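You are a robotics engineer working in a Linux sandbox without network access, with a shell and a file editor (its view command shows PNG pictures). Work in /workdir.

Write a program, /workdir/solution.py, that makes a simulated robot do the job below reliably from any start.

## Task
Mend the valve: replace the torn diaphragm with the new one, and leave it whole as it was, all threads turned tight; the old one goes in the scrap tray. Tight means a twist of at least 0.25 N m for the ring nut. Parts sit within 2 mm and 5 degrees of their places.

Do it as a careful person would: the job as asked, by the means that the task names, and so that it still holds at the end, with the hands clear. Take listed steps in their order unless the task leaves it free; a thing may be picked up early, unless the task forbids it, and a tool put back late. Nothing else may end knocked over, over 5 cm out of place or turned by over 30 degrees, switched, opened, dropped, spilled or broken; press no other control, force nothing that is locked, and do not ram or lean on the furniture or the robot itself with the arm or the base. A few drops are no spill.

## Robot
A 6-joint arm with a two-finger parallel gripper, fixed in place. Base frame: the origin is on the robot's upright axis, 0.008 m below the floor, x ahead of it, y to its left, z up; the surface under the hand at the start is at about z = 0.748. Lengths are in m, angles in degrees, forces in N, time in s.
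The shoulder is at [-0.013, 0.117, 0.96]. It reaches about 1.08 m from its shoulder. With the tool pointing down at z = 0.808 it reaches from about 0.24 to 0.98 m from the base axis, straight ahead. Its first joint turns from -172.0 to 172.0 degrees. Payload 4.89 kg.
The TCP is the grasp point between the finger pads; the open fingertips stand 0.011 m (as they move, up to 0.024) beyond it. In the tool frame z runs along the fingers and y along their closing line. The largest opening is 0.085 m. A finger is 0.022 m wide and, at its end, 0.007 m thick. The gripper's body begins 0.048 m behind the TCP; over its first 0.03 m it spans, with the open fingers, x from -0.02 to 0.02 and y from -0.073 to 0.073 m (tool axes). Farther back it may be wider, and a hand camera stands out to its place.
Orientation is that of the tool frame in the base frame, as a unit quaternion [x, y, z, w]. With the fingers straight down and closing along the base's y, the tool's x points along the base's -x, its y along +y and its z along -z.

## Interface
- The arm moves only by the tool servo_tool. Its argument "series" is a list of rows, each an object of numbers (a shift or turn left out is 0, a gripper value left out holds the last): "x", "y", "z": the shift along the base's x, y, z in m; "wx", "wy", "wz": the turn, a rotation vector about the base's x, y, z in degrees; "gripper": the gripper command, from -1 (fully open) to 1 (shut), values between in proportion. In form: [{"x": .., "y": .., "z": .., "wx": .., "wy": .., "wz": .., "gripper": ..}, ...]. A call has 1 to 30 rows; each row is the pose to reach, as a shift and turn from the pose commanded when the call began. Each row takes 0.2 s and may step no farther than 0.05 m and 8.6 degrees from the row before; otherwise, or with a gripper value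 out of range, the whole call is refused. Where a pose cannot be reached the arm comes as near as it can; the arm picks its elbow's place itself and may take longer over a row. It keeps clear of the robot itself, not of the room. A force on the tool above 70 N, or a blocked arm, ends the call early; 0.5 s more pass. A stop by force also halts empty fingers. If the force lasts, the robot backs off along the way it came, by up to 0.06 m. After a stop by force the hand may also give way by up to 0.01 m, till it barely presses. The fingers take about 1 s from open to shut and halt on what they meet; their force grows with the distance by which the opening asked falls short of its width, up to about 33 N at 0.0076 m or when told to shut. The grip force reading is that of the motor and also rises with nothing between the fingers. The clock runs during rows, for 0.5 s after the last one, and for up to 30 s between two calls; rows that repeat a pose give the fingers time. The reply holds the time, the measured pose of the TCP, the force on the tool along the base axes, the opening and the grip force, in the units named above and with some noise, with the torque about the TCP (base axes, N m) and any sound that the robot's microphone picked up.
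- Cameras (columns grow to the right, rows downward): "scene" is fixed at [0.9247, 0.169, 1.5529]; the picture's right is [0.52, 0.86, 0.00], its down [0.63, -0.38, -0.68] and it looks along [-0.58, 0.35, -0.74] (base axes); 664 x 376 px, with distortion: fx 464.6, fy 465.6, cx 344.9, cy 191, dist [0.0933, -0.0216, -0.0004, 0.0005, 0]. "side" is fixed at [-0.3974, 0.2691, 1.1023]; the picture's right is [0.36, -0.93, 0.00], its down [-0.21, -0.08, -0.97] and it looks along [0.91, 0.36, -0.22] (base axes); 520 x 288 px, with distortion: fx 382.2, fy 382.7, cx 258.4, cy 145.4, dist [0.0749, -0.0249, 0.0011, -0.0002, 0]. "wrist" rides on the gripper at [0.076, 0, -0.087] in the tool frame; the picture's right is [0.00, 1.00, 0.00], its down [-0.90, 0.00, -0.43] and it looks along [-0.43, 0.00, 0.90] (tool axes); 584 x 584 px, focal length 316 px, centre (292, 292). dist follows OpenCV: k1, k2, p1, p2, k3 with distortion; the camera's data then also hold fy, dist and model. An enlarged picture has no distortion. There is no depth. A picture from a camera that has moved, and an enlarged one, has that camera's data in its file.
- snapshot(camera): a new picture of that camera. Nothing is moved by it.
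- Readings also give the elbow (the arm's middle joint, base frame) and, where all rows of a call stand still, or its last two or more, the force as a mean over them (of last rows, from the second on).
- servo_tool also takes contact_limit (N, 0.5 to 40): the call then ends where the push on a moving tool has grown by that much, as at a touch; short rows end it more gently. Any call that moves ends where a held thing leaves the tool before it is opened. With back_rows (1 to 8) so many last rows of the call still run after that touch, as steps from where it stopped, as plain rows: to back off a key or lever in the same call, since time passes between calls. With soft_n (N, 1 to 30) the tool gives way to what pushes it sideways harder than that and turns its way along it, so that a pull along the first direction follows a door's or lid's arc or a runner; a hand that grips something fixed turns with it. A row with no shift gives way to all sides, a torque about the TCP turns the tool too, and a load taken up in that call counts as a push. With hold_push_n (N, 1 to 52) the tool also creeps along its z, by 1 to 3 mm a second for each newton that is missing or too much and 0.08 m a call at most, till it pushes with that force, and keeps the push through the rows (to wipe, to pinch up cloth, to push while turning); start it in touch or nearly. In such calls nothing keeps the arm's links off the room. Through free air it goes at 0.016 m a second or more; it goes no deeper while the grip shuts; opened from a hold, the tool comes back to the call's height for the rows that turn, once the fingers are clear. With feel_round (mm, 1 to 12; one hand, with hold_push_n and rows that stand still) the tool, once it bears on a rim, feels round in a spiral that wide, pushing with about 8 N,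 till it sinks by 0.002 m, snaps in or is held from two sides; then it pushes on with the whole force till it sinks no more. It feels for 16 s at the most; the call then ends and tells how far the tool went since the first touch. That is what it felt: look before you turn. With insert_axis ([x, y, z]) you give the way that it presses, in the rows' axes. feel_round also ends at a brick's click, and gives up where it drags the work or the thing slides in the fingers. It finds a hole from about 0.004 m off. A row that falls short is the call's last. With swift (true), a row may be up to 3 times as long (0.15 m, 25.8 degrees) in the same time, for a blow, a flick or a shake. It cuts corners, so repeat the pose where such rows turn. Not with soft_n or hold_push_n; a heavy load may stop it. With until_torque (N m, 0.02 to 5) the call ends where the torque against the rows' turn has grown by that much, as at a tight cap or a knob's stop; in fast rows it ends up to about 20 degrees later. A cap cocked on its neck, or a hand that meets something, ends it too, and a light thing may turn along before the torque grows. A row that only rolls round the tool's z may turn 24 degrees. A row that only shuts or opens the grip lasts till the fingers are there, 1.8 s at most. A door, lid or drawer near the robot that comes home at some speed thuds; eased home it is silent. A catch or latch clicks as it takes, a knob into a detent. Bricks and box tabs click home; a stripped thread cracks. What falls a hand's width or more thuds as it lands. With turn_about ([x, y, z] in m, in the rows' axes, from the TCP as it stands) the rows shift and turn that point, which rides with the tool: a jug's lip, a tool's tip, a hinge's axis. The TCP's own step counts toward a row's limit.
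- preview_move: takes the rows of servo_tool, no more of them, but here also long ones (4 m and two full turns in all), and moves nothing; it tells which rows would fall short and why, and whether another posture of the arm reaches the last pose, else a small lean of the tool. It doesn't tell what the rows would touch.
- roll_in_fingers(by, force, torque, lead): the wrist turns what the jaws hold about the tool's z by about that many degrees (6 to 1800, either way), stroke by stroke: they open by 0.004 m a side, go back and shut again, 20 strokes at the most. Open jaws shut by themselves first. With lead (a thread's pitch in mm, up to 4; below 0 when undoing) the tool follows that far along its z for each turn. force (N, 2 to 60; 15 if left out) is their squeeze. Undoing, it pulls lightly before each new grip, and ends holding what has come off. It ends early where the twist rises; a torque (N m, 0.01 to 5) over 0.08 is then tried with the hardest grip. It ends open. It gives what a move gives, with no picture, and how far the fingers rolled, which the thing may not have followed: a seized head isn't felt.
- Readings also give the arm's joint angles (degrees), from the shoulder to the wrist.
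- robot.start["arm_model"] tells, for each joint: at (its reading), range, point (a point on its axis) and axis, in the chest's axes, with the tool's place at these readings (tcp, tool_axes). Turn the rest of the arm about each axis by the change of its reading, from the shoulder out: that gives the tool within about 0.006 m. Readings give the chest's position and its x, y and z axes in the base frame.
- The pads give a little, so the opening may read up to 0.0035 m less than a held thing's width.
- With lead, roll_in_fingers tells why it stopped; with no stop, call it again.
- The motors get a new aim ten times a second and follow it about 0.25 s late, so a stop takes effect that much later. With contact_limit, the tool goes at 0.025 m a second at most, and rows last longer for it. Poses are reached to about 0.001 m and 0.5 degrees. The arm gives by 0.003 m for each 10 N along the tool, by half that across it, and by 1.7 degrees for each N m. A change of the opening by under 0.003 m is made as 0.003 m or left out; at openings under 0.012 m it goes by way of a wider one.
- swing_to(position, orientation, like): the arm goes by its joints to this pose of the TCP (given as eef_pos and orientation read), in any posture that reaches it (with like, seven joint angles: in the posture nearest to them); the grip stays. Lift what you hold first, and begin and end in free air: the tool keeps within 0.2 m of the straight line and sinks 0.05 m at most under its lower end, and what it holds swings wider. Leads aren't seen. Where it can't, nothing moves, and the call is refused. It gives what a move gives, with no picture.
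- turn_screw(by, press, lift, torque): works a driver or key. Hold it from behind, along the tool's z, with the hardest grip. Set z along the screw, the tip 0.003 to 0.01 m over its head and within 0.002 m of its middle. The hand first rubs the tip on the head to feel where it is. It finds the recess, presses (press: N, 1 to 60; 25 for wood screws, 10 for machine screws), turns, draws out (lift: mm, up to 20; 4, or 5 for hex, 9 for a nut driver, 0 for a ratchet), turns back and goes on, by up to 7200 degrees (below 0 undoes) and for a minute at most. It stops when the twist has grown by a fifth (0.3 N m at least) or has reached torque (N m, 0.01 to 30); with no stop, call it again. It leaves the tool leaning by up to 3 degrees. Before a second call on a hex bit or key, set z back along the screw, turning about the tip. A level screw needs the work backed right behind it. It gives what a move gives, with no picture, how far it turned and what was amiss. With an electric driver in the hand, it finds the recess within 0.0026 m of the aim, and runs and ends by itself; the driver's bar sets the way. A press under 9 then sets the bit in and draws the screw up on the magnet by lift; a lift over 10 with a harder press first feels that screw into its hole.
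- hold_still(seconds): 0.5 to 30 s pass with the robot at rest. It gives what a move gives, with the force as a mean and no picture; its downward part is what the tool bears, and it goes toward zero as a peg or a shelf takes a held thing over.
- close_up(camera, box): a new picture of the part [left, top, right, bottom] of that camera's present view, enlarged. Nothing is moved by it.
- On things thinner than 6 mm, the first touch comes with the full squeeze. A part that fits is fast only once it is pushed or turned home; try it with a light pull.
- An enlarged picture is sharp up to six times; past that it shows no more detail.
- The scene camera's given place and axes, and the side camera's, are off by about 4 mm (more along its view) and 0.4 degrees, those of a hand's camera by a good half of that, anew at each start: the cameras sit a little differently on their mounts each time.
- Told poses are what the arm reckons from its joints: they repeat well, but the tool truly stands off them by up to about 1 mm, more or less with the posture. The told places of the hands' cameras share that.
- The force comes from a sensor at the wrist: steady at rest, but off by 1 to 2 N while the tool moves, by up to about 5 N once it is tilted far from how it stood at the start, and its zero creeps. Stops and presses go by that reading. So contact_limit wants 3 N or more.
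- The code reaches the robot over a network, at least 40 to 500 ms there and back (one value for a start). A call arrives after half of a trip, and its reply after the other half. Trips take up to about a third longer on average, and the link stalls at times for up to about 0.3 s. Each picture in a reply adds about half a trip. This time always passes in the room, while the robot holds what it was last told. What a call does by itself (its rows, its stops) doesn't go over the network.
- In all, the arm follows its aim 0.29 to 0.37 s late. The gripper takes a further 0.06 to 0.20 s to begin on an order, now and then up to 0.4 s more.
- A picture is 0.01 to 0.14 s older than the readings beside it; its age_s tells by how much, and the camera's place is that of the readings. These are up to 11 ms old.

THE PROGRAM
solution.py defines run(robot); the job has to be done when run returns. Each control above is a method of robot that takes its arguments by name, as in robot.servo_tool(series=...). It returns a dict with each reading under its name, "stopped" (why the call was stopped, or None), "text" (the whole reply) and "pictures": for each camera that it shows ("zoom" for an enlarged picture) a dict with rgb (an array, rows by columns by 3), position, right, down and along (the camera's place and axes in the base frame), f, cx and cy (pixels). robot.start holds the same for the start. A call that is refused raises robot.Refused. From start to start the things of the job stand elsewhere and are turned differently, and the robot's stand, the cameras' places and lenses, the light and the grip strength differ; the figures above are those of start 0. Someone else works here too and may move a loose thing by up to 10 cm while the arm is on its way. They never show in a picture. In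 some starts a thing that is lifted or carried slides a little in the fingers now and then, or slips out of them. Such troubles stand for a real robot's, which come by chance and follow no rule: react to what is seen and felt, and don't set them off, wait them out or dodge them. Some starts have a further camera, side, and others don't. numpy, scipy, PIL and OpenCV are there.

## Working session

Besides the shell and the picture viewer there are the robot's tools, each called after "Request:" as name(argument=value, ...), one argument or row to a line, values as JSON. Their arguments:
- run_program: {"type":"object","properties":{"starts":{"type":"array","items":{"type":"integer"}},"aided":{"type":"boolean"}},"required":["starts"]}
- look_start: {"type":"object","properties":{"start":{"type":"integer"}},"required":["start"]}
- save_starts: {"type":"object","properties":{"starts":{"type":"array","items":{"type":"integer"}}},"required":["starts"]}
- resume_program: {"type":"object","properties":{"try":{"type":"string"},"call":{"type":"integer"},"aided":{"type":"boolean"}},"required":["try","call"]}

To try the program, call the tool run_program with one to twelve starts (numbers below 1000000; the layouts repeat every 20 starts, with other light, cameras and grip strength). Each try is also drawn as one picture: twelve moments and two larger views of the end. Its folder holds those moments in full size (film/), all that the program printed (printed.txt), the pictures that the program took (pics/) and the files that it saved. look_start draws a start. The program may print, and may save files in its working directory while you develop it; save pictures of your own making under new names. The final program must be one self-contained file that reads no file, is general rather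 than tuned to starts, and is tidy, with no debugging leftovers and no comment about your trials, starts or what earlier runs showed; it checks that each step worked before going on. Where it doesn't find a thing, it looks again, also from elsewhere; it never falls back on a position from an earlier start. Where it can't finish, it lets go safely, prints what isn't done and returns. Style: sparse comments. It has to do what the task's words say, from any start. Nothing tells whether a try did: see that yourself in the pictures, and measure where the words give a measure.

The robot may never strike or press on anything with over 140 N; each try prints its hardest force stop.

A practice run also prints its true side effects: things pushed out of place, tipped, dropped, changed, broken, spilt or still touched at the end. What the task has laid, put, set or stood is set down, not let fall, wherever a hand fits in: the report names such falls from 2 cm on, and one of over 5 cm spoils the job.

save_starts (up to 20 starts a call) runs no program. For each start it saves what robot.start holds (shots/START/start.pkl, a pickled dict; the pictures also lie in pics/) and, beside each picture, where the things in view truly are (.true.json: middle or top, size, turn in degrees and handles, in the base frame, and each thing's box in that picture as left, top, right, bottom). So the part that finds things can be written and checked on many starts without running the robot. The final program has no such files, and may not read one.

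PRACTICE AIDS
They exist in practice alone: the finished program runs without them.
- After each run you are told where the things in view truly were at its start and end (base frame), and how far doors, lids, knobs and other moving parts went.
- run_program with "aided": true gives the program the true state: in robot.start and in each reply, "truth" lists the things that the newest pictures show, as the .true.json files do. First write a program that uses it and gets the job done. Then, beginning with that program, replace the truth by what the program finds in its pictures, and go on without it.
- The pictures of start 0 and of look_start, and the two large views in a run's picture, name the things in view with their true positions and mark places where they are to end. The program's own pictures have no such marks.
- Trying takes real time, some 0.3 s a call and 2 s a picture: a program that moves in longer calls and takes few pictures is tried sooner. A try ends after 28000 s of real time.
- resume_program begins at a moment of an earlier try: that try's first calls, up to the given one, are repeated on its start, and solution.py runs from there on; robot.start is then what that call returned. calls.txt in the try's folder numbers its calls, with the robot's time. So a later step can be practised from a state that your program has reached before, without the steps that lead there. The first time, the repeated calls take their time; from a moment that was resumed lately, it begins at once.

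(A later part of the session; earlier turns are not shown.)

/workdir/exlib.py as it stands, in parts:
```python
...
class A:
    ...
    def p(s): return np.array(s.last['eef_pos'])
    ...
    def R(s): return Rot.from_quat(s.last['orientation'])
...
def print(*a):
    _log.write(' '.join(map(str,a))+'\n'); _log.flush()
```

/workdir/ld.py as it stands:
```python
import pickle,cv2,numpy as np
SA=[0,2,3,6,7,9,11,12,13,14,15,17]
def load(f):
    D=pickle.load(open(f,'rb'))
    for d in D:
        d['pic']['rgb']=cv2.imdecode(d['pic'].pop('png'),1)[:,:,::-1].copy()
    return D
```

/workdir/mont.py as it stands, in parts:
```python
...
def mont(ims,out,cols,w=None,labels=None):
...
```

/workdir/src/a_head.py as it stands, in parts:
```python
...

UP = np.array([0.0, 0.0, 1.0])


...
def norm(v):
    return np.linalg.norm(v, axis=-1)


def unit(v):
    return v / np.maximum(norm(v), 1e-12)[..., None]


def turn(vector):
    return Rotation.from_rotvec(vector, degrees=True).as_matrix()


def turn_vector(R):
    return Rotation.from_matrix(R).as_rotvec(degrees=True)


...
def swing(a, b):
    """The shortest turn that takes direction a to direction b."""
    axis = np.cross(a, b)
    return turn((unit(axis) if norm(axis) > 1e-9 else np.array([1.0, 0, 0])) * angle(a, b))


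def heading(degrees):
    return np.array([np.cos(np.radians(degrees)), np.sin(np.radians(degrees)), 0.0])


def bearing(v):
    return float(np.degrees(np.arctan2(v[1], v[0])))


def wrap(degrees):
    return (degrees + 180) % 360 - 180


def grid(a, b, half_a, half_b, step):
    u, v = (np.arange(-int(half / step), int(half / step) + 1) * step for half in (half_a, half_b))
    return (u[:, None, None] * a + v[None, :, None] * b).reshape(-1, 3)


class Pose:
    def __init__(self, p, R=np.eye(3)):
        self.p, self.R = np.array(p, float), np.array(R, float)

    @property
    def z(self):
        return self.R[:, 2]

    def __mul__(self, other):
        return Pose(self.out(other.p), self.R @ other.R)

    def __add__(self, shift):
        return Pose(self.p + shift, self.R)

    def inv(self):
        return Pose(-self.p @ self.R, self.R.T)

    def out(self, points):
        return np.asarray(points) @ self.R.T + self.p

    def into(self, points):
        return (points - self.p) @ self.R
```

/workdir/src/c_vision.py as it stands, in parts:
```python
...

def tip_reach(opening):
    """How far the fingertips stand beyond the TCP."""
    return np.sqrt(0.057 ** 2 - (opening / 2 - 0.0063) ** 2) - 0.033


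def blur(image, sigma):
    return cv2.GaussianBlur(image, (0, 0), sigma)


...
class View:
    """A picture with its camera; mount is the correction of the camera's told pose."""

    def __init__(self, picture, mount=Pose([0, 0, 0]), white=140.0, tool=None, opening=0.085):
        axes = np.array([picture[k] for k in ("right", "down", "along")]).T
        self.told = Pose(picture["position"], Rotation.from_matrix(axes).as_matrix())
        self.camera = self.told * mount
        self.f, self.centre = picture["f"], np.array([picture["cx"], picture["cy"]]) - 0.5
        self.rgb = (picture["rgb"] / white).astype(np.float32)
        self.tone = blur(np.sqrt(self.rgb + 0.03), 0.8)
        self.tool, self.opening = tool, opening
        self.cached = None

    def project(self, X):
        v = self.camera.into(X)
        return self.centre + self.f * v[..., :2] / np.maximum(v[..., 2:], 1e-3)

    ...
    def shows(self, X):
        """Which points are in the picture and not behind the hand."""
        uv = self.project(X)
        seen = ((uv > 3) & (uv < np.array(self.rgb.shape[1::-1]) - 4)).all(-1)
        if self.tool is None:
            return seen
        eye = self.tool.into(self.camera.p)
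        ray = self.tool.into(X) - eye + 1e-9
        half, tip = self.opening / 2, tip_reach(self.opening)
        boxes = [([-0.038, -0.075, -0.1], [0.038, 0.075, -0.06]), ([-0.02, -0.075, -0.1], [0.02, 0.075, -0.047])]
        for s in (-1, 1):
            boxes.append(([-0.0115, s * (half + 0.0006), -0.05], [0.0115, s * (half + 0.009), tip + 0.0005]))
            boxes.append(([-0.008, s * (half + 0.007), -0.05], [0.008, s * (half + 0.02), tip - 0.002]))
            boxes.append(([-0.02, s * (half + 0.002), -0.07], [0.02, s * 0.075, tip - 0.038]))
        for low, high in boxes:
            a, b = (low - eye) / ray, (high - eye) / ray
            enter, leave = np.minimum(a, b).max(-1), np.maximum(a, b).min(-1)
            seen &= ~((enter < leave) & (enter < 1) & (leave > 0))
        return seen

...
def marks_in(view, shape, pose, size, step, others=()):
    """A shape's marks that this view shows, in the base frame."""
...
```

View /workdir/tmp/m.png

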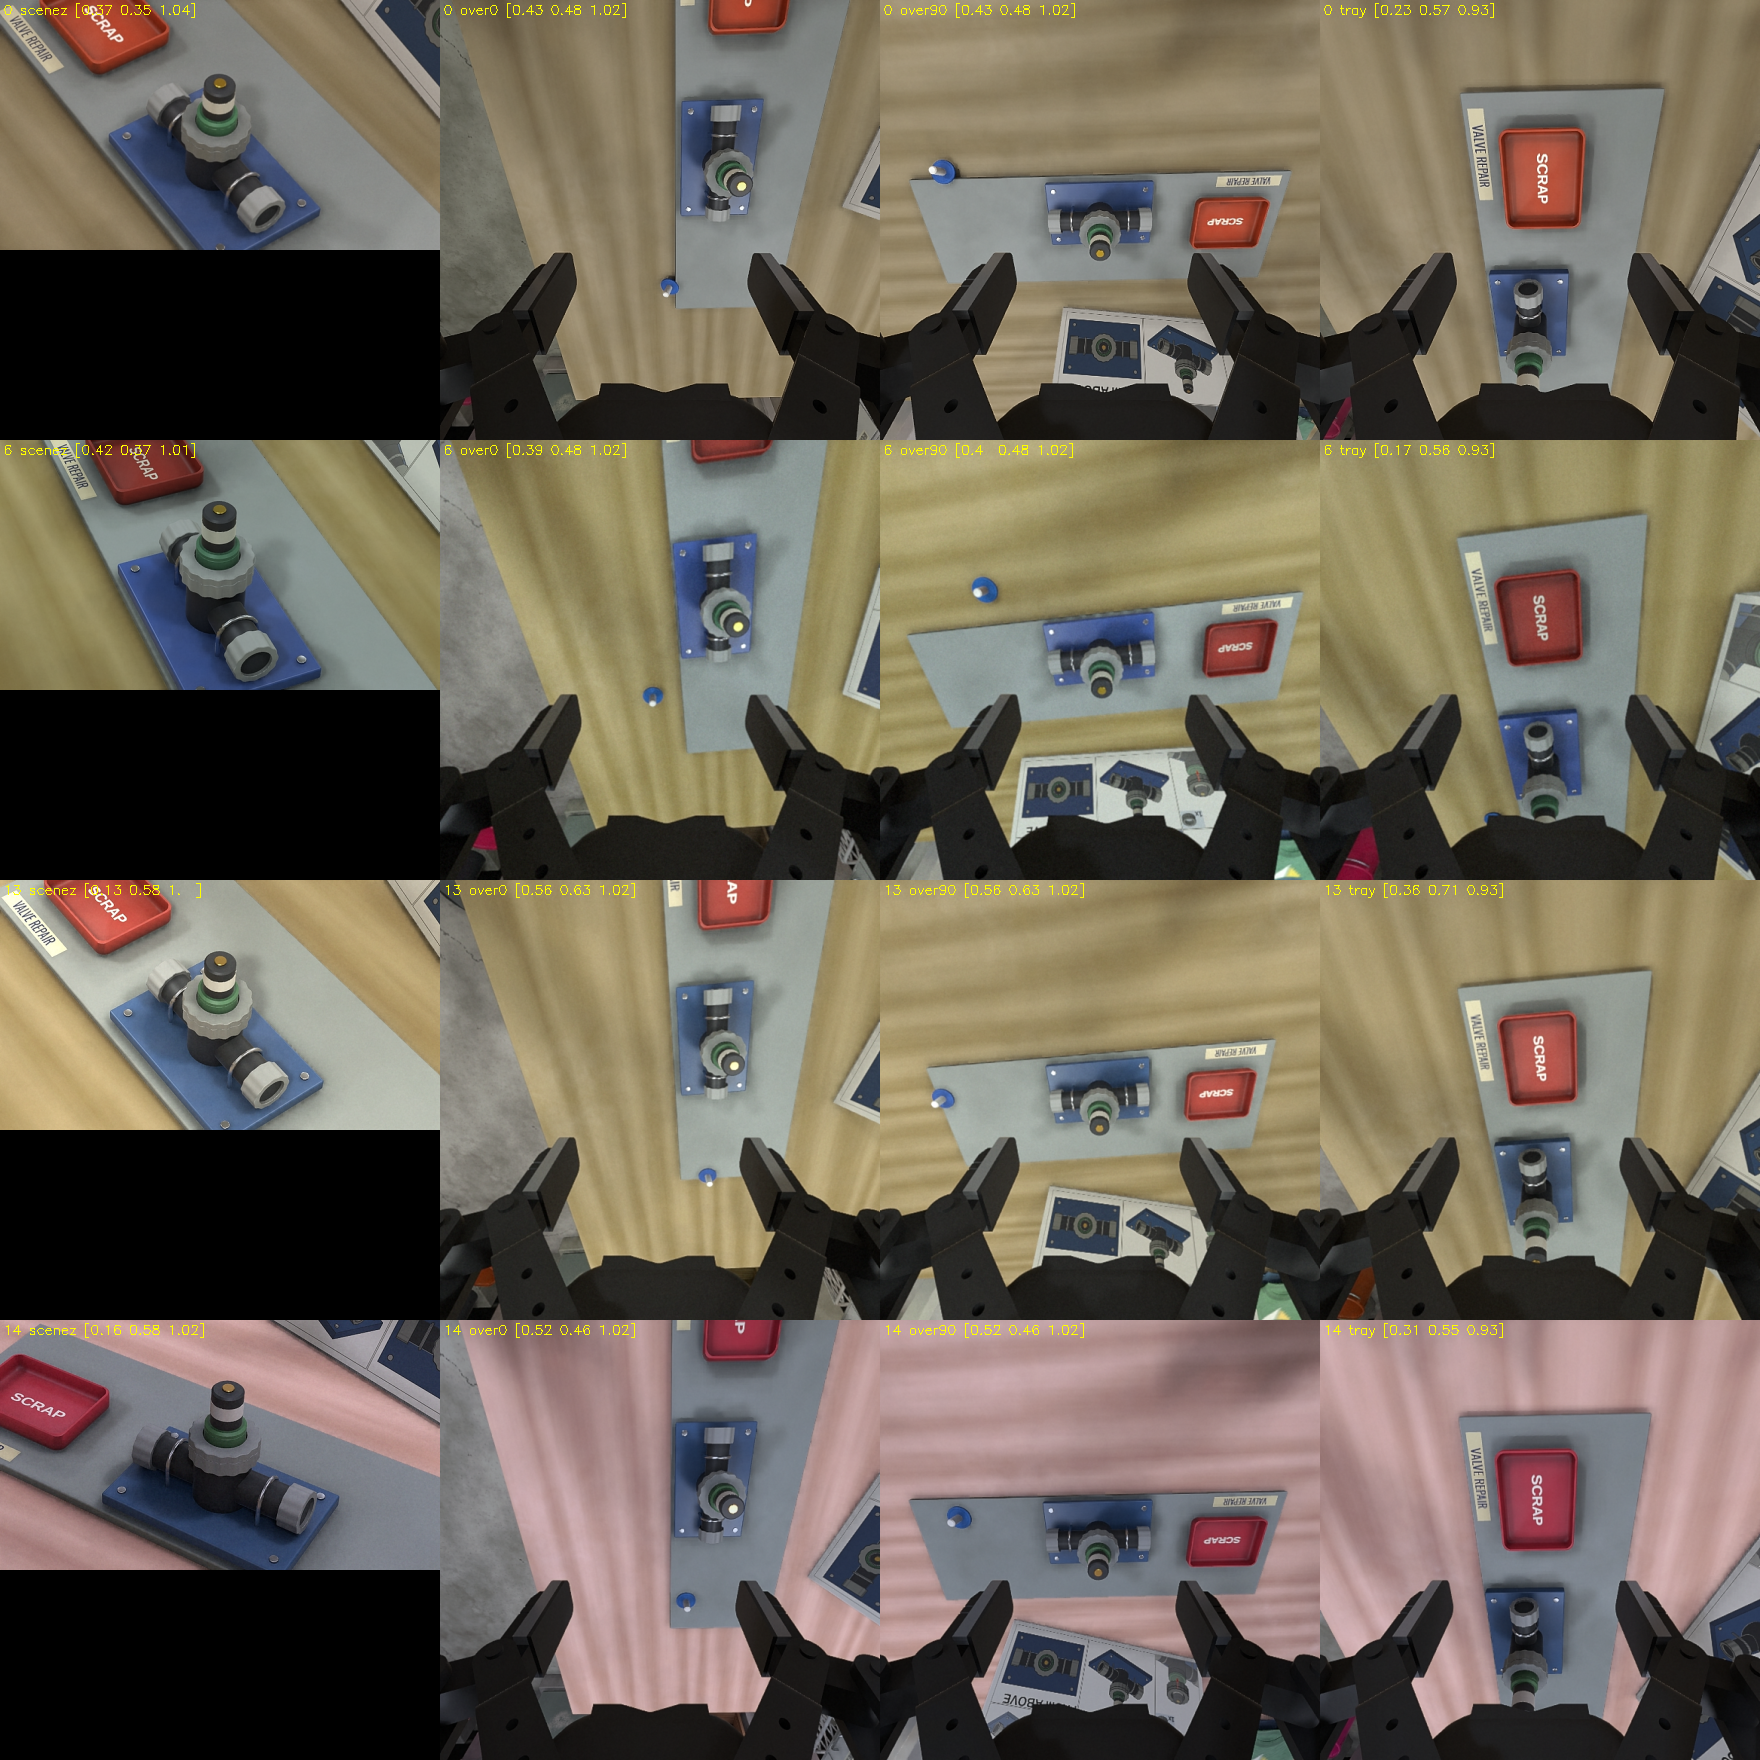

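```bash
cd /workdir && python - <<'E'
s=open('src/a_head.py').read()
s=s.replace('UP = np.array([0.0, 0.0, 1.0])\n','''AHEAD, LEFT, UP = np.eye(3)
SURFACE = 0.75
WIDE = 0.085


class Setback(Exception):
    """A step went wrong and may be tried again."""
''')
s=s.replace('np.array([1.0, 0, 0])','AHEAD')
a=s.index('def wrap'); b=s.index('class Pose')
s=s[:a]+'''def grid(half, step):
    """A level square of points round the origin."""
    ticks = np.arange(-round(half / step), round(half / step) + 1) * step
    return (ticks[:, None, None] * LEFT + ticks[None, :, None] * AHEAD).reshape(-1, 3)


def tilted(tilts, step):
    """Turns that tip the vertical by each of the tilts, to all sides."""
    return [turn(heading(side) * tilt) for tilt in tilts
            for side in np.linspace(0, 360, int(360 * np.sin(np.radians(tilt)) / step) + 1, endpoint=False)]


'''+s[b:]
open('src/a_head.py','w').write(s)

s=open('src/c_vision.py').read()
a=s.index('def tip_reach'); b=s.index('def blur')
s=s[:a]+s[b:]
s=s.replace('white=140.0, tool=None, opening=0.085','tool=None, opening=WIDE').replace('picture["rgb"] / white','picture["rgb"] / 140')
a=s.index('        half, tip = self.opening'); b=s.index('            a, b = (low - eye)')
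s=s[:a]+'        for low, high in hand_boxes(self.opening):\n'+s[b:]
open('src/d_vision.py','w').write(s)
import os; os.rename('src/c_vision.py','tmp/c_vision_old.py')
E
cat > src/c_robot.py <<'E'
# ---------------------------------------------------------------- the robot's build

SHOULDER = np.array([0.06, 0.0, 0.96])
LEANS = [-R[:, 2] for R in tilted((0, 10, 20, 28, 36, 42, 48), 12)]


def wrist_of(p, z):
    """The middle of the wrist, and the axes of the fourth and fifth joints, for a tool at p along z."""
    middle = p - 0.242 * z
    ray = middle - SHOULDER
    across = heading(bearing(ray) + np.degrees(np.arccos(min(1.0, 0.134 / norm(ray[:2])))))
    return middle, across, unit(np.cross(z, across))


def tool_pose(p, z, roll):
    x = turn(z * roll) @ -wrist_of(p, z)[2]
    return Pose(p, np.c_[x, np.cross(z, x), z])


def roll_of(pose):
    return -bearing(-wrist_of(pose.p, pose.z)[2] @ pose.R)


def blend(a, b, t):
    """A pose between two others, on a way that keeps the last joint inside its range."""
    return tool_pose(a.p + (b.p - a.p) * t, unit(a.z + (b.z - a.z) * t), roll_of(a) + (roll_of(b) - roll_of(a)) * t)


def overreach(pose):
    middle, across, out = wrist_of(pose.p, pose.z)
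    return norm(middle - 0.134 * across - 0.1 * out - SHOULDER) - 0.808


def reachable(pose):
    return -0.55 < overreach(pose) < 0 and abs(roll_of(pose)) < 165


def within_reach(pose):
    return pose + heading(bearing(pose.p - SHOULDER)) * -1.15 * max(0.0, overreach(pose))


def tip_reach(opening):
    """How far the fingertips stand beyond the TCP."""
    return np.sqrt(0.057 ** 2 - (opening / 2 - 0.0063) ** 2) - 0.033


def hand_boxes(opening):
    half, tip = opening / 2, tip_reach(opening)
    boxes = [([-0.038, -0.075, -0.1], [0.038, 0.075, -0.06]), ([-0.02, -0.075, -0.06], [0.02, 0.075, -0.048])]
    for s in (-1, 1):
        boxes.append(([-0.0115, s * (half + 0.0006), -0.05], [0.0115, s * (half + 0.009), tip + 0.0005]))
        boxes.append(([-0.008, s * (half + 0.007), -0.05], [0.008, s * (half + 0.02), tip - 0.002]))
        boxes.append(([-0.02, s * (half + 0.002), -0.05], [0.02, s * 0.075, tip - 0.038]))
    return boxes


def hand_points(opening):
    camera = ([0.04, -0.03, -0.125], [0.105, 0.03, -0.07])
    clouds = [np.meshgrid(*(np.linspace(a, b, int(abs(b - a) / 0.008) + 2) for a, b in zip(*box)))
              for box in hand_boxes(opening) + [camera]]
    return np.concatenate([np.stack(cloud, -1).reshape(-1, 3) for cloud in clouds])


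def arm_points(pose, hand):
    """Points of the hand and of the underside of the wrist and forearm, in the base frame."""
    middle, across, out = wrist_of(pose.p, pose.z)
    forearm = middle - 0.1 * out - 0.134 * across
    joints = np.array([middle + 0.09 * pose.z, middle, middle - 0.1 * out, forearm + 0.067 * across, forearm,
                       forearm + 0.1 * unit(SHOULDER - forearm)])
    return np.concatenate([pose.out(hand), (joints[:, None] + grid(0.05, 0.025) - 0.05 * UP).reshape(-1, 3)])


E
cat > src/e_arm.py <<'E'
# ---------------------------------------------------------------- moving

class Arm:
    def __init__(self, robot):
        self.robot, self.reading = robot, robot.start
        self.lens = View(robot.start["pictures"]["wrist"])
        self.lens.camera = self.pose.inv() * self.lens.told
        self.mount = Pose([0, 0, 0])

    @property
    def pose(self):
        return Pose(self.reading["eef_pos"], Rotation.from_quat(self.reading["orientation"]).as_matrix())

    @property
    def opening(self):
        return self.reading["grip_width"]

    def servo(self, rows, **options):
        self.reading = self.robot.servo_tool(series=rows, **options)
        return self.reading["stopped"]

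    def roll(self, **options):
        self.reading = self.robot.roll_in_fingers(**options)
        return self.reading["stopped"]

    def grip(self, opening):
        self.servo([{"gripper": float(1 - 2 * min(opening, WIDE) / WIDE)}, {}, {}])

    def follow(self, corners, step=0.04, opening=None, **options):
        """Moves through the poses; returns why it was stopped, or None."""
        origin, path = self.pose, []
        for a, b in zip([origin] + corners, corners):
            probes = [blend(a, b, t).R for t in np.linspace(0, 1, 9)]
            turning = 8 * max(norm(turn_vector(Q @ R.T)) for Q, R in zip(probes, probes[1:]))
            count = int(max(norm(b.p - a.p) / step, turning / 8)) + 1
            path += [blend(a, b, i / count) for i in range(1, count)] + [b, b]
        path.append(path[-1])
        jaws = {} if opening is None else {"gripper": float(1 - 2 * opening / WIDE)}
        for first in range(0, len(path), 30):
            piece = path[first:first + 30]
            moves = [np.r_[pose.p - origin.p, turn_vector(pose.R @ origin.R.T)].tolist() for pose in piece]
            if self.servo([dict(zip(("x", "y", "z", "wx", "wy", "wz"), move), **jaws) for move in moves], **options):
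                break
            origin = piece[-1]
        return self.reading["stopped"]

    def feel(self, shift, step=0.005, limit=4):
        """A straight move that ends at a touch."""
        return self.follow([self.pose + shift], step, contact_limit=limit)

    def line_up(self, target):
        """Takes out the sideways error that a move has left."""
        for _ in range(5):
            error = target.p - self.pose.p
            error -= target.z * (error @ target.z)
            if norm(error) < 0.00035:
                break
            self.follow([self.pose + 0.8 * error])

    def picture(self, middle=None, radius=None):
        """A close-up of a ball in space, or of all that the hand camera sees."""
        full = np.array(self.lens.rgb.shape[1::-1])
        box = np.r_[0, 0, full]
        if middle is not None:
            point = self.pose.into(middle)
            half = min(self.lens.f * radius / self.lens.camera.into(point)[2], full.min() / 2)
            centre = np.clip(self.lens.project(point), half, full - half)
            box = np.r_[centre - half, centre + half]
        reply = self.robot.close_up(camera="wrist", box=[int(v) for v in box])
        return View(reply["pictures"]["zoom"], self.mount, self.pose, self.opening)

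    def scene_picture(self):
        rows, columns, _ = self.robot.start["pictures"]["scene"]["rgb"].shape
        return View(self.robot.close_up(camera="scene", box=[0, 0, columns, rows])["pictures"]["zoom"])


E
cat > src/f_bench.py <<'E'
# ---------------------------------------------------------------- the bench

Patch = namedtuple("Patch", "pose half")


class Chart:
    """A level raster round a frame, on which pictures and heights are laid out."""

    def __init__(self, frame, half, cell):
        self.frame, self.half, self.cell = frame, half, cell
        self.count = 2 * round(half / cell) + 1
        self.local = grid(half, cell).reshape(self.count, self.count, 3)
        self.points = frame.out(self.local)

    def cells(self, points):
        cells = np.round((self.frame.into(points)[..., :2] + self.half) / self.cell)
        return np.clip(cells, 0, self.count - 1).astype(np.int32)

    def disc(self, radius):
        return cv2.getStructuringElement(cv2.MORPH_ELLIPSE, (2 * round(radius / self.cell) + 1,) * 2)

    def colours(self, view, height):
        uv = view.project(self.points + UP * height).clip(-9, 9999).astype(np.float32)
        return cv2.remap(blur(view.rgb, 0.7), uv, None, cv2.INTER_LINEAR) + 0.03

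    def patches(self, mask, height, least, most, gap):
        """The rectangles round those areas of the mask whose sides lie between least and most."""
        mask = cv2.morphologyEx(mask.astype(np.uint8), cv2.MORPH_OPEN, self.disc(self.cell))
        count, areas = cv2.connectedComponents(cv2.dilate(mask, self.disc(gap / 2)))
        found = []
        for area in range(1, count):
            centre, sides, yaw = cv2.minAreaRect(self.local[(areas == area) & (mask > 0), :2].astype(np.float32))
            if least < min(sides) and max(sides) < most:
                pose = Pose([*centre, height], turn(UP * (yaw if sides[0] > sides[1] else yaw + 90)))
                found.append(Patch(self.frame * pose, np.sort(sides)[::-1] / 2))
        return found

    def blue_patches(self, view, height, least, most, gap):
        r, g, b = np.moveaxis(self.colours(view, height), 2, 0)
        return self.patches((b > 1.6 * r) & (b > 1.1 * g) & (b > 0.2), height, least, most, gap)

    def plates(self, view):
        return self.blue_patches(view, 0.008, 0.06, 0.26, 0.05)

    def discs(self, view):
        return self.blue_patches(view, 0.0, 0.012, 0.06, 0.012)

    def trays(self, view):
        r, g, b = np.moveaxis(self.colours(view, 0.018), 2, 0)
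        return self.patches((r > 1.9 * g) & (r > 1.7 * b) & (r > 0.25), 0.018, 0.06, 0.17, 0.012)


E
cat > vt.py <<'E'
import time,glob
from ld import *; from mont import mont
for f in sorted(glob.glob('src/[a-y]_*.py')): exec(open(f).read())
np.set_printoptions(precision=3,suppress=True,linewidth=200)
def draw(v,items,w=140):
    im=np.clip(v.rgb*w,0,255).astype(np.uint8)[:,:,::-1].copy()
    for shape,fit,oth in items:
        P,T,K=marks_in(v,shape,fit.pose,fit.size,1.0,oth)
        for u,k in zip(v.project(P),K):
            if k<=GLINT: cv2.circle(im,tuple(np.round(u*8).astype(int).tolist()),10,(0,0,255) if k==EDGE else (0,200,0),-1,cv2.LINE_AA,3)
    return im
def mkview(d,m=Pose([0,0,0])): return View(d['pic'],m,tool=Pose(d['pos'],Rotation.from_quat(d['ori']).as_matrix()),opening=d['w'])
E
cat > t1.py <<'E'
from vt import *
ims=[]
for s in SA:
    D=load(f'data/a{s}.pkl'); T=D[-1]['truth']; c=Chart(Pose(UP*SURFACE),1.2,.004)
    b=T['sprinkler valve body']; B=T['valve repair board']
    print(s,[d['tag'] for d in D[:5]] if s==0 else '',b['size'],b['foot_top_z'],B['size'],B['foot_top_z'],'r %.3f'%norm((b['centre']-SHOULDER)[:2]),'j6err',max(abs(roll_of(mkview(d).tool)-d['j'][-1]) for d in D).__round__(2))
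    for d in (D[0],D[4],D[12]):
        v=mkview(d)
        f=lambda P,n:[(np.round((p.pose.p-T[n]['centre'])[:2]*1000).astype(int).tolist(),np.round(p.half*2000).astype(int).tolist(),round((bearing(p.pose.R[:,0])-T[n]['yaw']+90)%180-90)) for p in P]
        print('  ',d['tag'],d['pic'].get('dist') is None,'P',f(c.plates(v),'sprinkler valve body'),'T',f(c.trays(v),'scrap tray'),'D',f(c.discs(v),'diaphragm') if d is not D[0] else '')
E
python t1.py
```

```text
0 ['scene', 'scenez', 'over0', 'over0s', 'over90'] [0.159, 0.103, 0.064] [0.758, 0.822] [0.569, 0.196, 0.01] [0.748, 0.758] r 0.668 j6err 0.12
   scene True P [([-3, -2], [156, 98], 0)] T [([-1, -4], [112, 84], -2)] D 
   over90 True P [([-10, 2], [144, 104], 1), ([-9, 383], [165, 63], -10)] T [([-7, 0], [108, 84], -2)] D [([1, 5], [38, 27], 39), ([-285, 114], [28, 16], -24), ([-207, 345], [51, 32], -48), ([-288, 357], [45, 37], -69)]
   tray True P [([4, 1], [163, 105], 0)] T [([3, 2], [96, 80], -2)] D [([-350, 354], [39, 20], -6)]
2  [0.171, 0.111, 0.07] [0.741, 0.81] [0.595, 0.19, 0.01] [0.731, 0.741] r 0.816 j6err 0.09
   scene True P [([-828, -481], [178, 64], 25), ([-980, -109], [107, 83], 54), ([-1, -7], [169, 107], 1)] T [([5, -10], [112, 87], 0)] D 
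   over90 True P [([-12, -3], [148, 107], -1)] T [([4, -3], [108, 87], 0)] D [([-12, 6], [39, 23], 62), ([-350, 83], [32, 20], -1)]
   tray True P [([-14, 3], [159, 105], 0)] T [([-2, 4], [103, 83], 0)] D []
3  [0.183, 0.119, 0.074] [0.742, 0.816] [0.569, 0.186, 0.009] [0.733, 0.742] r 0.846 j6err 0.15
   scene True P [([-691, -427], [151, 113], 4)] T [([27, -3], [116, 84], 1)] D 
   over90 True P [([-10, -4], [160, 112], 1)] T [([5, -9], [104, 88], 1)] D [([-4, -9], [38, 32], 86), ([-215, 27], [32, 24], -63), ([-99, 29], [32, 20], -63)]
   tray True P [] T [([3, 2], [91, 80], -3)] D []
6  [0.172, 0.111, 0.07] [0.74, 0.81] [0.629, 0.197, 0.01] [0.73, 0.74] r 0.656 j6err 0.09
   scene True P [([6, -5], [175, 110], 0), ([-1109, 534], [244, 80], -28)] T [([17, -7], [112, 88], 0)] D 
   over90 True P [([-2, -4], [167, 109], 0), ([97, 384], [153, 60], -3)] T [([8, -7], [102, 88], 0)] D [([-13, -4], [33, 25], -31), ([-237, 131], [40, 24], 41), ([-129, 145], [32, 20], 41), ([-648, 606], [37, 17], -4)]
   tray True P [([-10, 3], [174, 107], 0)] T [([2, 3], [89, 85], -1)] D []
7  [0.167, 0.108, 0.068] [0.743, 0.811] [0.566, 0.192, 0.01] [0.733, 0.743] r 0.658 j6err 0.13
   scene True P [] T [([0, -13], [114, 100], 0), ([-1258, 264], [167, 72], -23)] D 
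   over90 True P [([-8, -2], [144, 105], 0)] T [([8, -6], [105, 94], -1)] D [([-6, -6], [32, 24], -13), ([-159, 102], [28, 16], 57), ([-262, 108], [28, 16], 46)]
   tray True P [] T [([-3, -1], [101, 91], -1)] D []
9  [0.175, 0.113, 0.071] [0.745, 0.816] [0.558, 0.189, 0.009] [0.736, 0.745] r 0.764 j6err 0.08
   scene True P [([-847, -559], [137, 93], 74), ([5, -2], [173, 111], 1)] T [([10, -7], [120, 96], 5)] D 
   over90 True P [([-7, -3], [152, 112], 0)] T [([8, -6], [118, 99], 0)] D [([-5, -4], [32, 28], 85), ([-251, 180], [28, 23], 40), ([-139, 174], [32, 12], -5)]
   tray True P [] T [([-2, -3], [114, 94], 0)] D [([-21, 6], [32, 24], 54)]
11  [0.176, 0.114, 0.072] [0.747, 0.819] [0.615, 0.197, 0.009] [0.738, 0.747] r 0.786 j6err 0.09
   scene True P [] T [([-5, -5], [112, 95], -1)] D 
   over90 True P [([-8, 0], [153, 111], 0)] T [([8, -4], [114, 94], -2)] D [([-3, -4], [36, 29], 87), ([-329, 24], [28, 16], -34), ([-215, 22], [32, 12], -34)]
   tray True P [] T [([0, 0], [108, 88], 2)] D [([-347, -53], [39, 19], 90)]
12  [0.175, 0.114, 0.071] [0.742, 0.813] [0.569, 0.202, 0.009] [0.733, 0.742] r 0.619 j6err 0.12
   scene True P [([-2, 1], [179, 107], 0)] T [([6, -2], [120, 84], 2)] D 
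   over90 True P [([2, -5], [170, 111], 0), ([155, 424], [171, 64], 16)] T [([8, -8], [108, 88], 2)] D [([-5, -5], [34, 28], -72), ([-197, 103], [48, 24], -27), ([-322, 109], [49, 27], -35), ([-738, 646], [45, 20], -72)]
   tray True P [([-13, -1], [167, 110], 0)] T [([0, -2], [92, 84], 2)] D []
13  [0.162, 0.105, 0.066] [0.741, 0.807] [0.554, 0.205, 0.009] [0.732, 0.741] r 0.866 j6err 0.08
   scene True P [([12, -26], [151, 88], 30)] T [([10, -8], [108, 84], -5)] D 
   over90 True P [([-35, -6], [96, 80], 85)] T [([8, -4], [102, 81], -1)] D [([-11, -5], [31, 20], -26)]
   tray True P [] T [([8, 4], [85, 68], -11)] D [([-239, -53], [44, 16], 19), ([-340, -32], [45, 15], -58), ([-351, 277], [35, 15], 41)]
14  [0.167, 0.108, 0.068] [0.746, 0.814] [0.59, 0.197, 0.01] [0.736, 0.746] r 0.708 j6err 0.15
   scene True P [([3, -3], [164, 104], -1)] T [([10, -5], [116, 92], -1)] D 
   over90 True P [([-5, 1], [148, 104], -1), ([133, 362], [166, 66], -19)] T [([8, -1], [112, 84], -1)] D [([1, 0], [34, 31], 84), ([-272, 71], [32, 24], -51), ([-166, 73], [28, 20], -51), ([-667, 586], [46, 31], -58)]
   tray True P [([-7, -3], [160, 104], -1)] T [([6, -3], [100, 80], -1)] D []
15  [0.176, 0.114, 0.071] [0.746, 0.817] [0.621, 0.192, 0.01] [0.736, 0.746] r 0.771 j6err 0.07
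   scene True P [([-1484, -675], [122, 71], 42), ([-734, -555], [114, 114], -89), ([23, 3], [176, 111], 0)] T [([34, 2], [117, 92], 0)] D 
   over90 True P [([-11, -4], [157, 113], -1), ([117, 393], [164, 65], -6)] T [([2, -6], [113, 94], 0)] D [([-4, 5], [40, 28], -9), ([-264, 101], [48, 24], -54), ([-144, 109], [32, 16], -54)]
   tray True P [([-4, 1], [180, 111], 0)] T [([-2, 1], [104, 92], -3)] D []
17  [0.167, 0.108, 0.068] [0.742, 0.81] [0.631, 0.196, 0.009] [0.733, 0.742] r 0.801 j6err 0.11
   scene True P [] T [([-5, -1], [108, 88], -2)] D 
   over90 True P [] T [([9, -7], [104, 84], -2)] D [([-4, -7], [32, 22], -6)]
   tray True P [] T [([-3, -1], [104, 80], -2)] D []
```

```bash
cd /workdir && cat > t1.py <<'E'
from vt import *
ims=[]
for s in SA:
    D=load(f'data/a{s}.pkl'); T=D[-1]['truth']; b=T['sprinkler valve body']; k=b['size'][0]/.159
    F=Pose([*b['centre'][:2],b['foot_top_z'][0]],turn(UP*b['yaw'])); c=Chart(F,.5,.002); x,y=c.local[...,0],c.local[...,1]
    t=F.into(np.array(T['scrap tray']['centre']))
    o=f'{s:2d} '
    for d in (D[0],D[4]):
        C=c.colours(mkview(d),.008); r,g,bl=np.moveaxis(C,2,0)
        pl=(abs(x)<.075*k)&(abs(y)>.033*k)&(abs(y)<.047*k); bo=(x>.1)&(x<.2)&(y>-.04)&(y<.07); ta=(abs(x)<.3)&(y<-.1)&(y>-.2); tr=(abs(x-t[0])<.04)&(abs(y-t[1])<.033)&(abs(y-t[1])>.015)
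        q=lambda a,m,p:' '.join('%.2f'%v for v in np.percentile(a[m],p))
        o+=f"| b/r pl {q(bl/r,pl,[15,50])} bo {q(bl/r,bo,[50])} r/g tr {q(r/g,tr,[10,50])} ta {q(r/g,ta,[50,99])} "
        ims.append(np.clip(C[100:400,50:450,::-1][::-1]*140,0,255).astype(np.uint8))
    print(o)
mont(ims,'tmp/m.png',6,320)
E
python t1.py
```

```text
 0 | b/r pl 1.00 1.77 bo 1.00 r/g tr 2.15 2.33 ta 1.13 1.16 | b/r pl 1.01 1.58 bo 1.02 r/g tr 2.14 2.29 ta 1.10 1.13 
 2 | b/r pl 0.97 1.88 bo 0.97 r/g tr 2.53 2.76 ta 1.12 1.13 | b/r pl 0.99 1.54 bo 1.00 r/g tr 2.55 2.85 ta 1.11 1.13 
 3 | b/r pl 1.70 1.83 bo 1.00 r/g tr 2.08 2.26 ta 1.13 1.17 | b/r pl 1.00 1.66 bo 1.02 r/g tr 2.22 2.33 ta 1.12 1.15 
 6 | b/r pl 1.24 2.00 bo 1.07 r/g tr 2.05 2.20 ta 1.07 1.11 | b/r pl 1.08 1.80 bo 1.07 r/g tr 2.05 2.23 ta 1.07 1.12 
 7 | b/r pl 0.78 1.40 bo 0.74 r/g tr 2.96 3.43 ta 1.54 1.61 | b/r pl 0.93 1.62 bo 0.91 r/g tr 2.73 2.97 ta 1.33 1.39 
 9 | b/r pl 0.97 1.96 bo 0.94 r/g tr 2.99 3.30 ta 1.23 1.29 | b/r pl 0.87 1.58 bo 0.89 r/g tr 3.03 3.28 ta 1.26 1.33 
11 | b/r pl 1.04 1.39 bo 1.04 r/g tr 2.13 2.23 ta 1.17 1.19 | b/r pl 1.01 1.58 bo 1.01 r/g tr 2.17 2.36 ta 1.18 1.20 
12 | b/r pl 1.64 1.88 bo 0.91 r/g tr 1.39 2.46 ta 1.42 1.50 | b/r pl 1.08 2.08 bo 1.10 r/g tr 2.17 2.29 ta 1.26 1.31 
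13 | b/r pl 0.97 1.62 bo 0.96 r/g tr 1.98 2.19 ta 1.14 1.17 | b/r pl 1.01 1.48 bo 1.01 r/g tr 2.01 2.15 ta 1.10 1.13 
14 | b/r pl 1.04 1.75 bo 1.09 r/g tr 2.50 2.89 ta 1.26 1.32 | b/r pl 1.13 1.68 bo 1.13 r/g tr 2.59 2.89 ta 1.21 1.28 
15 | b/r pl 1.00 1.89 bo 1.01 r/g tr 2.50 2.68 ta 1.05 1.06 | b/r pl 1.04 1.69 bo 1.04 r/g tr 2.46 2.65 ta 1.03 1.05 
17 | b/r pl 0.89 1.17 bo 0.87 r/g tr 2.07 2.21 ta 1.17 1.19 | b/r pl 0.86 1.32 bo 0.87 r/g tr 2.49 2.63 ta 1.16 1.19 
```

View /workdir/tmp/m.png

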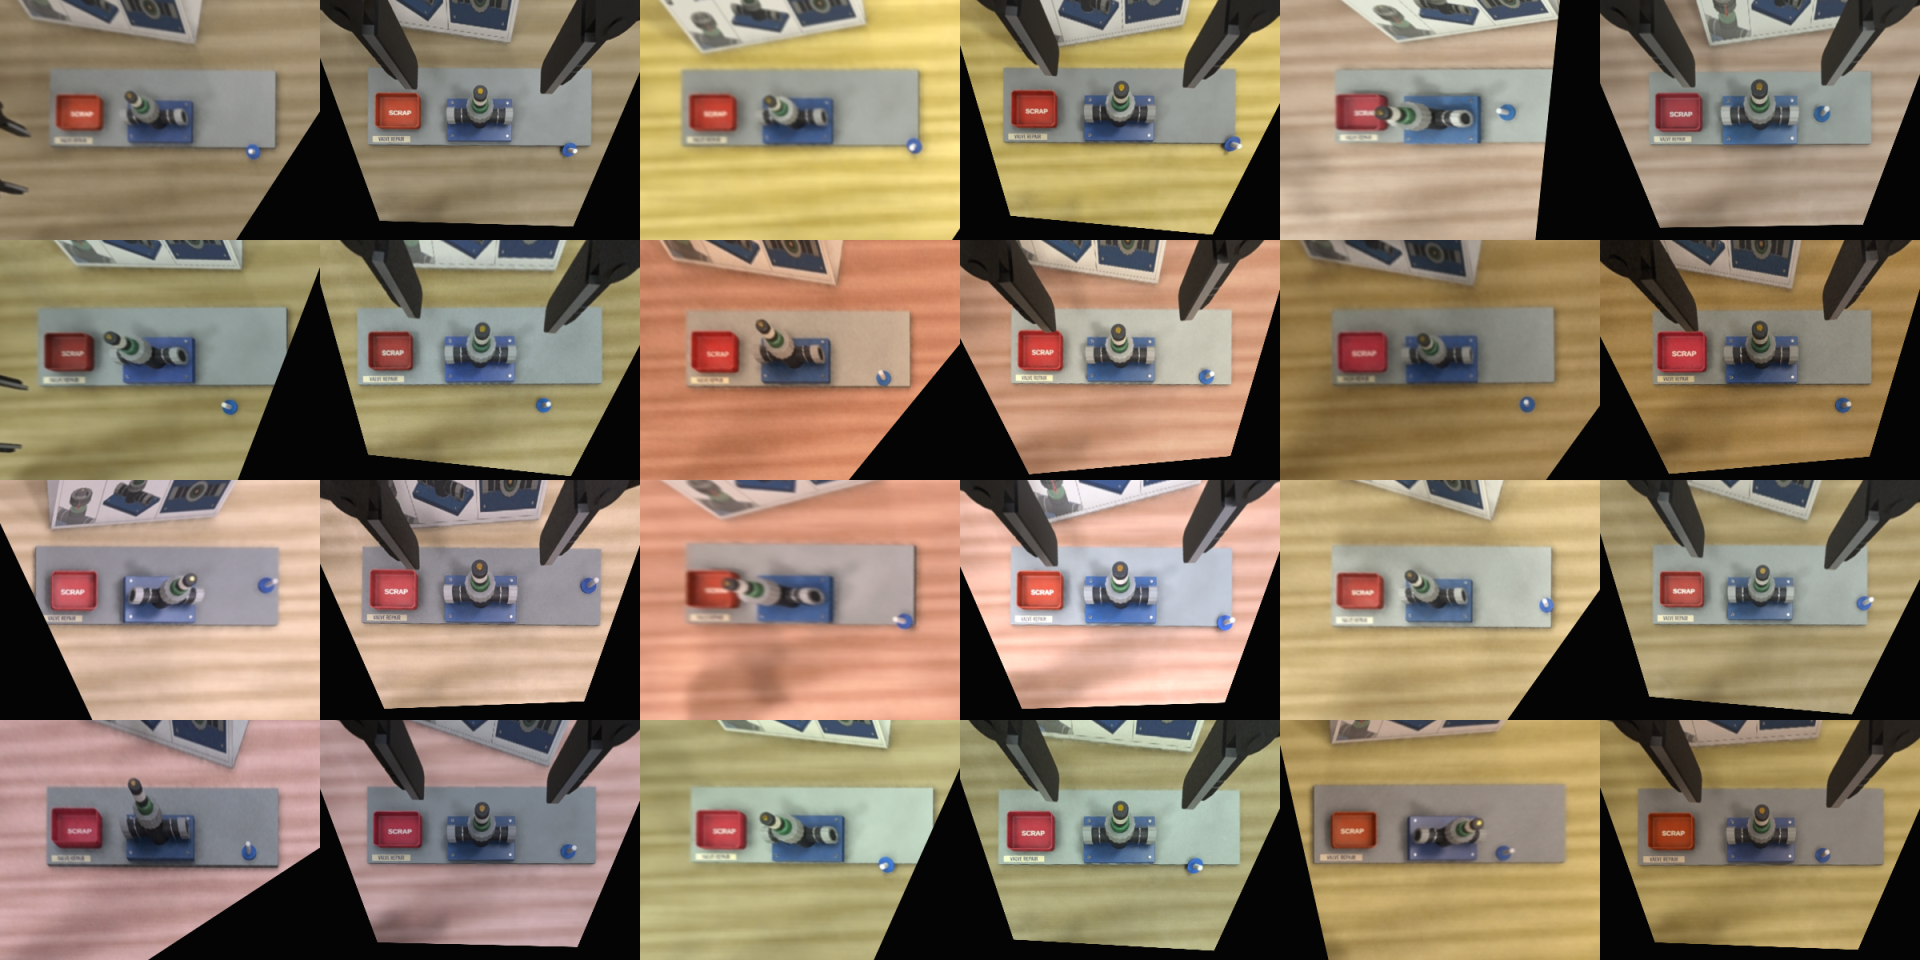

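```bash
cd /workdir && cat > src/f_bench.py <<'E'
# ---------------------------------------------------------------- the bench

class Patch(namedtuple("Patch", "pose half")):
    def covers(self, points, margin=0.0):
        return (np.abs(self.pose.into(points)[..., :2]) < self.half + margin).all(-1)


class Chart:
    """A level raster round a frame, on which pictures and heights are laid out."""

    def __init__(self, frame, half, cell):
        self.frame, self.half, self.cell = frame, half, cell
        count = 2 * round(half / cell) + 1
        self.local = grid(half, cell).reshape(count, count, 3)
        self.points = frame.out(self.local)

    def cells(self, points):
        cells = np.round((self.frame.into(points)[..., :2] + self.half) / self.cell)
        return np.clip(cells, 0, len(self.local) - 1).astype(np.int32)

    def disc(self, radius):
        return cv2.getStructuringElement(cv2.MORPH_ELLIPSE, (2 * round(radius / self.cell) + 1,) * 2)

    def colours(self, view, height):
        uv = view.project(self.points + UP * height).clip(-9, 9999).astype(np.float32)
        return cv2.remap(blur(view.rgb, 0.7), uv, None, cv2.INTER_LINEAR) + 0.03

    def rectangles(self, mask, height, gap):
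        mask = cv2.morphologyEx(mask.astype(np.uint8), cv2.MORPH_OPEN, self.disc(0.004))
        for contour in cv2.findContours(cv2.dilate(mask, self.disc(gap / 2)), cv2.RETR_LIST, cv2.CHAIN_APPROX_SIMPLE)[0]:
            if cv2.contourArea(contour, oriented=True) < 0:
                centre, sides, yaw = cv2.minAreaRect(contour)
                pose = Pose([*(np.array(centre) * self.cell - self.half), height],
                            turn(UP * (yaw if sides[0] > sides[1] else yaw + 90)))
                yield Patch(self.frame * pose, (np.sort(sides)[::-1] * self.cell - gap) / 2)

    def patches(self, ratio, height, least, most, gap):
        """Areas with sides between least and most that keep their outline as the threshold rises."""
        found, before = [], []
        for threshold in np.geomspace(0.55, 3, 26):
            now = [p for p in self.rectangles(ratio > threshold, height, gap)
                   if least < 2 * p.half[1] and 2 * p.half[0] < most]
            for patch in now:
                apart = [[norm(patch.pose.p - p.pose.p) + norm(patch.half - p.half) for p in others]
                         for others in (before, found)]
                if min(apart[0], default=1) < 0.008 and min(apart[1], default=1) > patch.half[1]:
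                    found.append(patch)
            before = now
        return found

    def blue_patches(self, view, height, least, most, gap, floor=0.25):
        r, _, b = np.moveaxis(self.colours(view, height), 2, 0)
        return self.patches(b / r * (b > floor), height, least, most, gap)

    def plates(self, view):
        return self.blue_patches(view, 0.008, 0.075, 0.24, 0.048)

    def boards(self, view):
        return self.blue_patches(view, 0.0, 0.15, 0.8, 0.0, 0.5)

    def discs(self, view):
        return self.blue_patches(view, 0.0, 0.016, 0.06, 0.012)

    def trays(self, view):
        r, g, _ = np.moveaxis(self.colours(view, 0.018), 2, 0)
        return self.patches(r / g * (r > 1.4 * g), 0.018, 0.06, 0.17, 0.016)


E
cat > t1.py <<'E'
from vt import *
ims=[]
for s in SA:
    D=load(f'data/a{s}.pkl'); T=D[-1]['truth']; c=Chart(Pose(UP*SURFACE),1.2,.004); t=time.time()
    for d in (D[0],D[4],D[12]):
        v=mkview(d)
        def f(P,n):
            o=[(np.round((p.pose.p-T[n]['centre'])[:2]*1000).astype(int).tolist(),np.round(p.half*2000).astype(int).tolist(),round((bearing(p.pose.R[:,0])-T[n]['yaw']+90)%180-90)) for p in P]
            return ' '.join(str(x).replace(' ','') for x in o if norm(x[0])<80)+'+%d'%sum(norm(x[0])>=80 for x in o)
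        print(s,d['tag'],'P',f(c.plates(v),'sprinkler valve body'),'T',f(c.trays(v),'scrap tray'),*(('D',f(c.discs(v),'diaphragm'),'B',f(c.boards(v),'valve repair board')) if d is D[4] else ''))
print(time.time()-t)
E
python t1.py
```

```text
0 scene P ([-4,-1],[168,112],-2)+1 T ([-3,-2],[116,88],-2)+1
0 over90 P ([-2,3],[164,112],-2)+0 T ([-5,0],[112,92],-2)+0 D ([2,6],[42,33],39) ([-3,4],[32,20],66)+5 B ([-2,26],[587,300],-1)+0
0 tray P ([8,1],[176,108],-2)+1 T ([-3,2],[108,88],-2)+0
2 scene P ([-1,-6],[181,116],0)+1 T ([4,-10],[119,92],0)+0
2 over90 P ([-3,-1],[173,114],-1)+1 T ([4,-3],[111,90],0)+0 D ([-11,6],[43,35],58)+6 B ([2,61],[601,337],-2)+1
2 tray P ([5,5],[204,109],0)+0 T ([-1,4],[106,85],-1)+0
3 scene P +3 T ([27,-3],[124,84],1)+0
3 over90 P ([-10,-4],[160,112],1)+2 T ([5,-9],[112,88],1)+0 D ([-5,-7],[45,39],72) ([-4,-13],[39,20],-81)+6 B ([1,39],[576,296],3)+1
3 tray P +0 T ([-3,1],[104,84],1)+0
6 scene P ([5,-5],[185,118],0)+1 T ([17,-7],[118,92],0)+0
6 over90 P ([-2,-3],[172,112],0)+0 T ([8,-7],[106,91],0)+0 D ([-11,-3],[40,40],41) ([-16,-6],[33,24],-18)+8 B ([-8,61],[610,330],0)+1
6 tray P ([-10,3],[178,108],0)+1 T ([-3,2],[101,87],0)+0
7 scene P ([-8,-7],[176,116],0)+1 T ([0,-13],[117,101],0)+1
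7 over90 P ([1,-3],[169,111],0)+0 T ([8,-6],[109,97],-1)+0 D ([-3,-4],[40,38],73)+5 B ([8,53],[554,310],0) ([54,-12],[444,185],0)+1
7 tray P ([-6,0],[174,107],0)+0 T ([-3,0],[104,92],0)+0
9 scene P ([5,-1],[183,120],1)+3 T ([8,-6],[125,103],0)+1
9 over90 P ([3,-3],[179,117],0)+1 T ([7,-7],[121,101],1)+0 D ([-1,-4],[44,40],85) ([-8,-5],[37,27],-86)+6 B ([14,59],[566,316],0)+1
9 tray P ([-2,-3],[185,114],0)+1 T ([-2,-3],[117,95],0)+0
11 scene P ([-5,-1],[182,119],-1)+0 T ([-4,-4],[116,96],2)+0
11 over90 P ([1,0],[178,118],-1)+0 T ([8,-4],[116,96],2)+0 D ([0,-3],[42,39],-79)+2 B +1
11 tray P ([-3,0],[186,114],-1)+0 T ([-1,0],[112,93],-1)+0
12 scene P ([-2,1],[196,119],0)+1 T ([6,-2],[128,92],2)+1
12 over90 P ([1,-4],[176,116],0)+0 T ([8,-6],[108,92],2)+0 D ([-5,-5],[41,39],81)+11 B ([8,39],[564,317],0)+1
12 tray P ([-8,-1],[182,113],-1)+0 T ([-4,-1],[106,89],-2)+0
13 scene P ([2,-7],[170,109],0)+2 T ([10,-9],[115,88],0)+0
13 over90 P ([-1,-2],[160,105],0)+0 T ([8,-4],[104,84],-5)+0 D ([-9,-3],[36,36],-26) ([-13,-5],[32,23],-49)+3 B ([4,44],[558,325],-4)+1
13 tray P ([-9,0],[164,102],0)+0 T ([-1,1],[101,80],0)+0
14 scene P ([1,-1],[168,116],-1)+2 T ([10,-3],[124,96],-1)+1
14 over90 P ([3,1],[167,109],1)+1 T ([8,-1],[112,84],-1)+0 D ([2,1],[40,40],-51) ([-4,-1],[35,24],70)+5 B ([7,46],[587,288],0)+1
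14 tray P ([-1,-5],[172,108],-1)+0 T ([2,-3],[108,80],-1)+0
15 scene P ([24,3],[176,120],-3)+2 T ([34,3],[120,96],-3)+1
15 over90 P ([-4,-3],[174,116],0)+1 T ([2,-5],[112,96],-3)+0 D ([-4,3],[44,40],-54) ([-8,7],[42,25],-9)+4 B ([-3,49],[615,324],-3)+1
15 tray P ([-4,1],[183,113],0)+0 T ([-2,1],[110,92],1)+0
17 scene P +1 T ([-3,-1],[112,88],-2)+0
17 over90 P ([-6,-6],[140,104],-2)+1 T ([9,-7],[113,89],1)+0 D ([0,-2],[40,40],45) ([-8,-8],[33,21],-14)+6 B ([-1,34],[616,276],0)+1
17 tray P ([-14,-2],[156,104],-2)+0 T ([-3,-3],[104,84],-2)+0
0.3805694580078125
```

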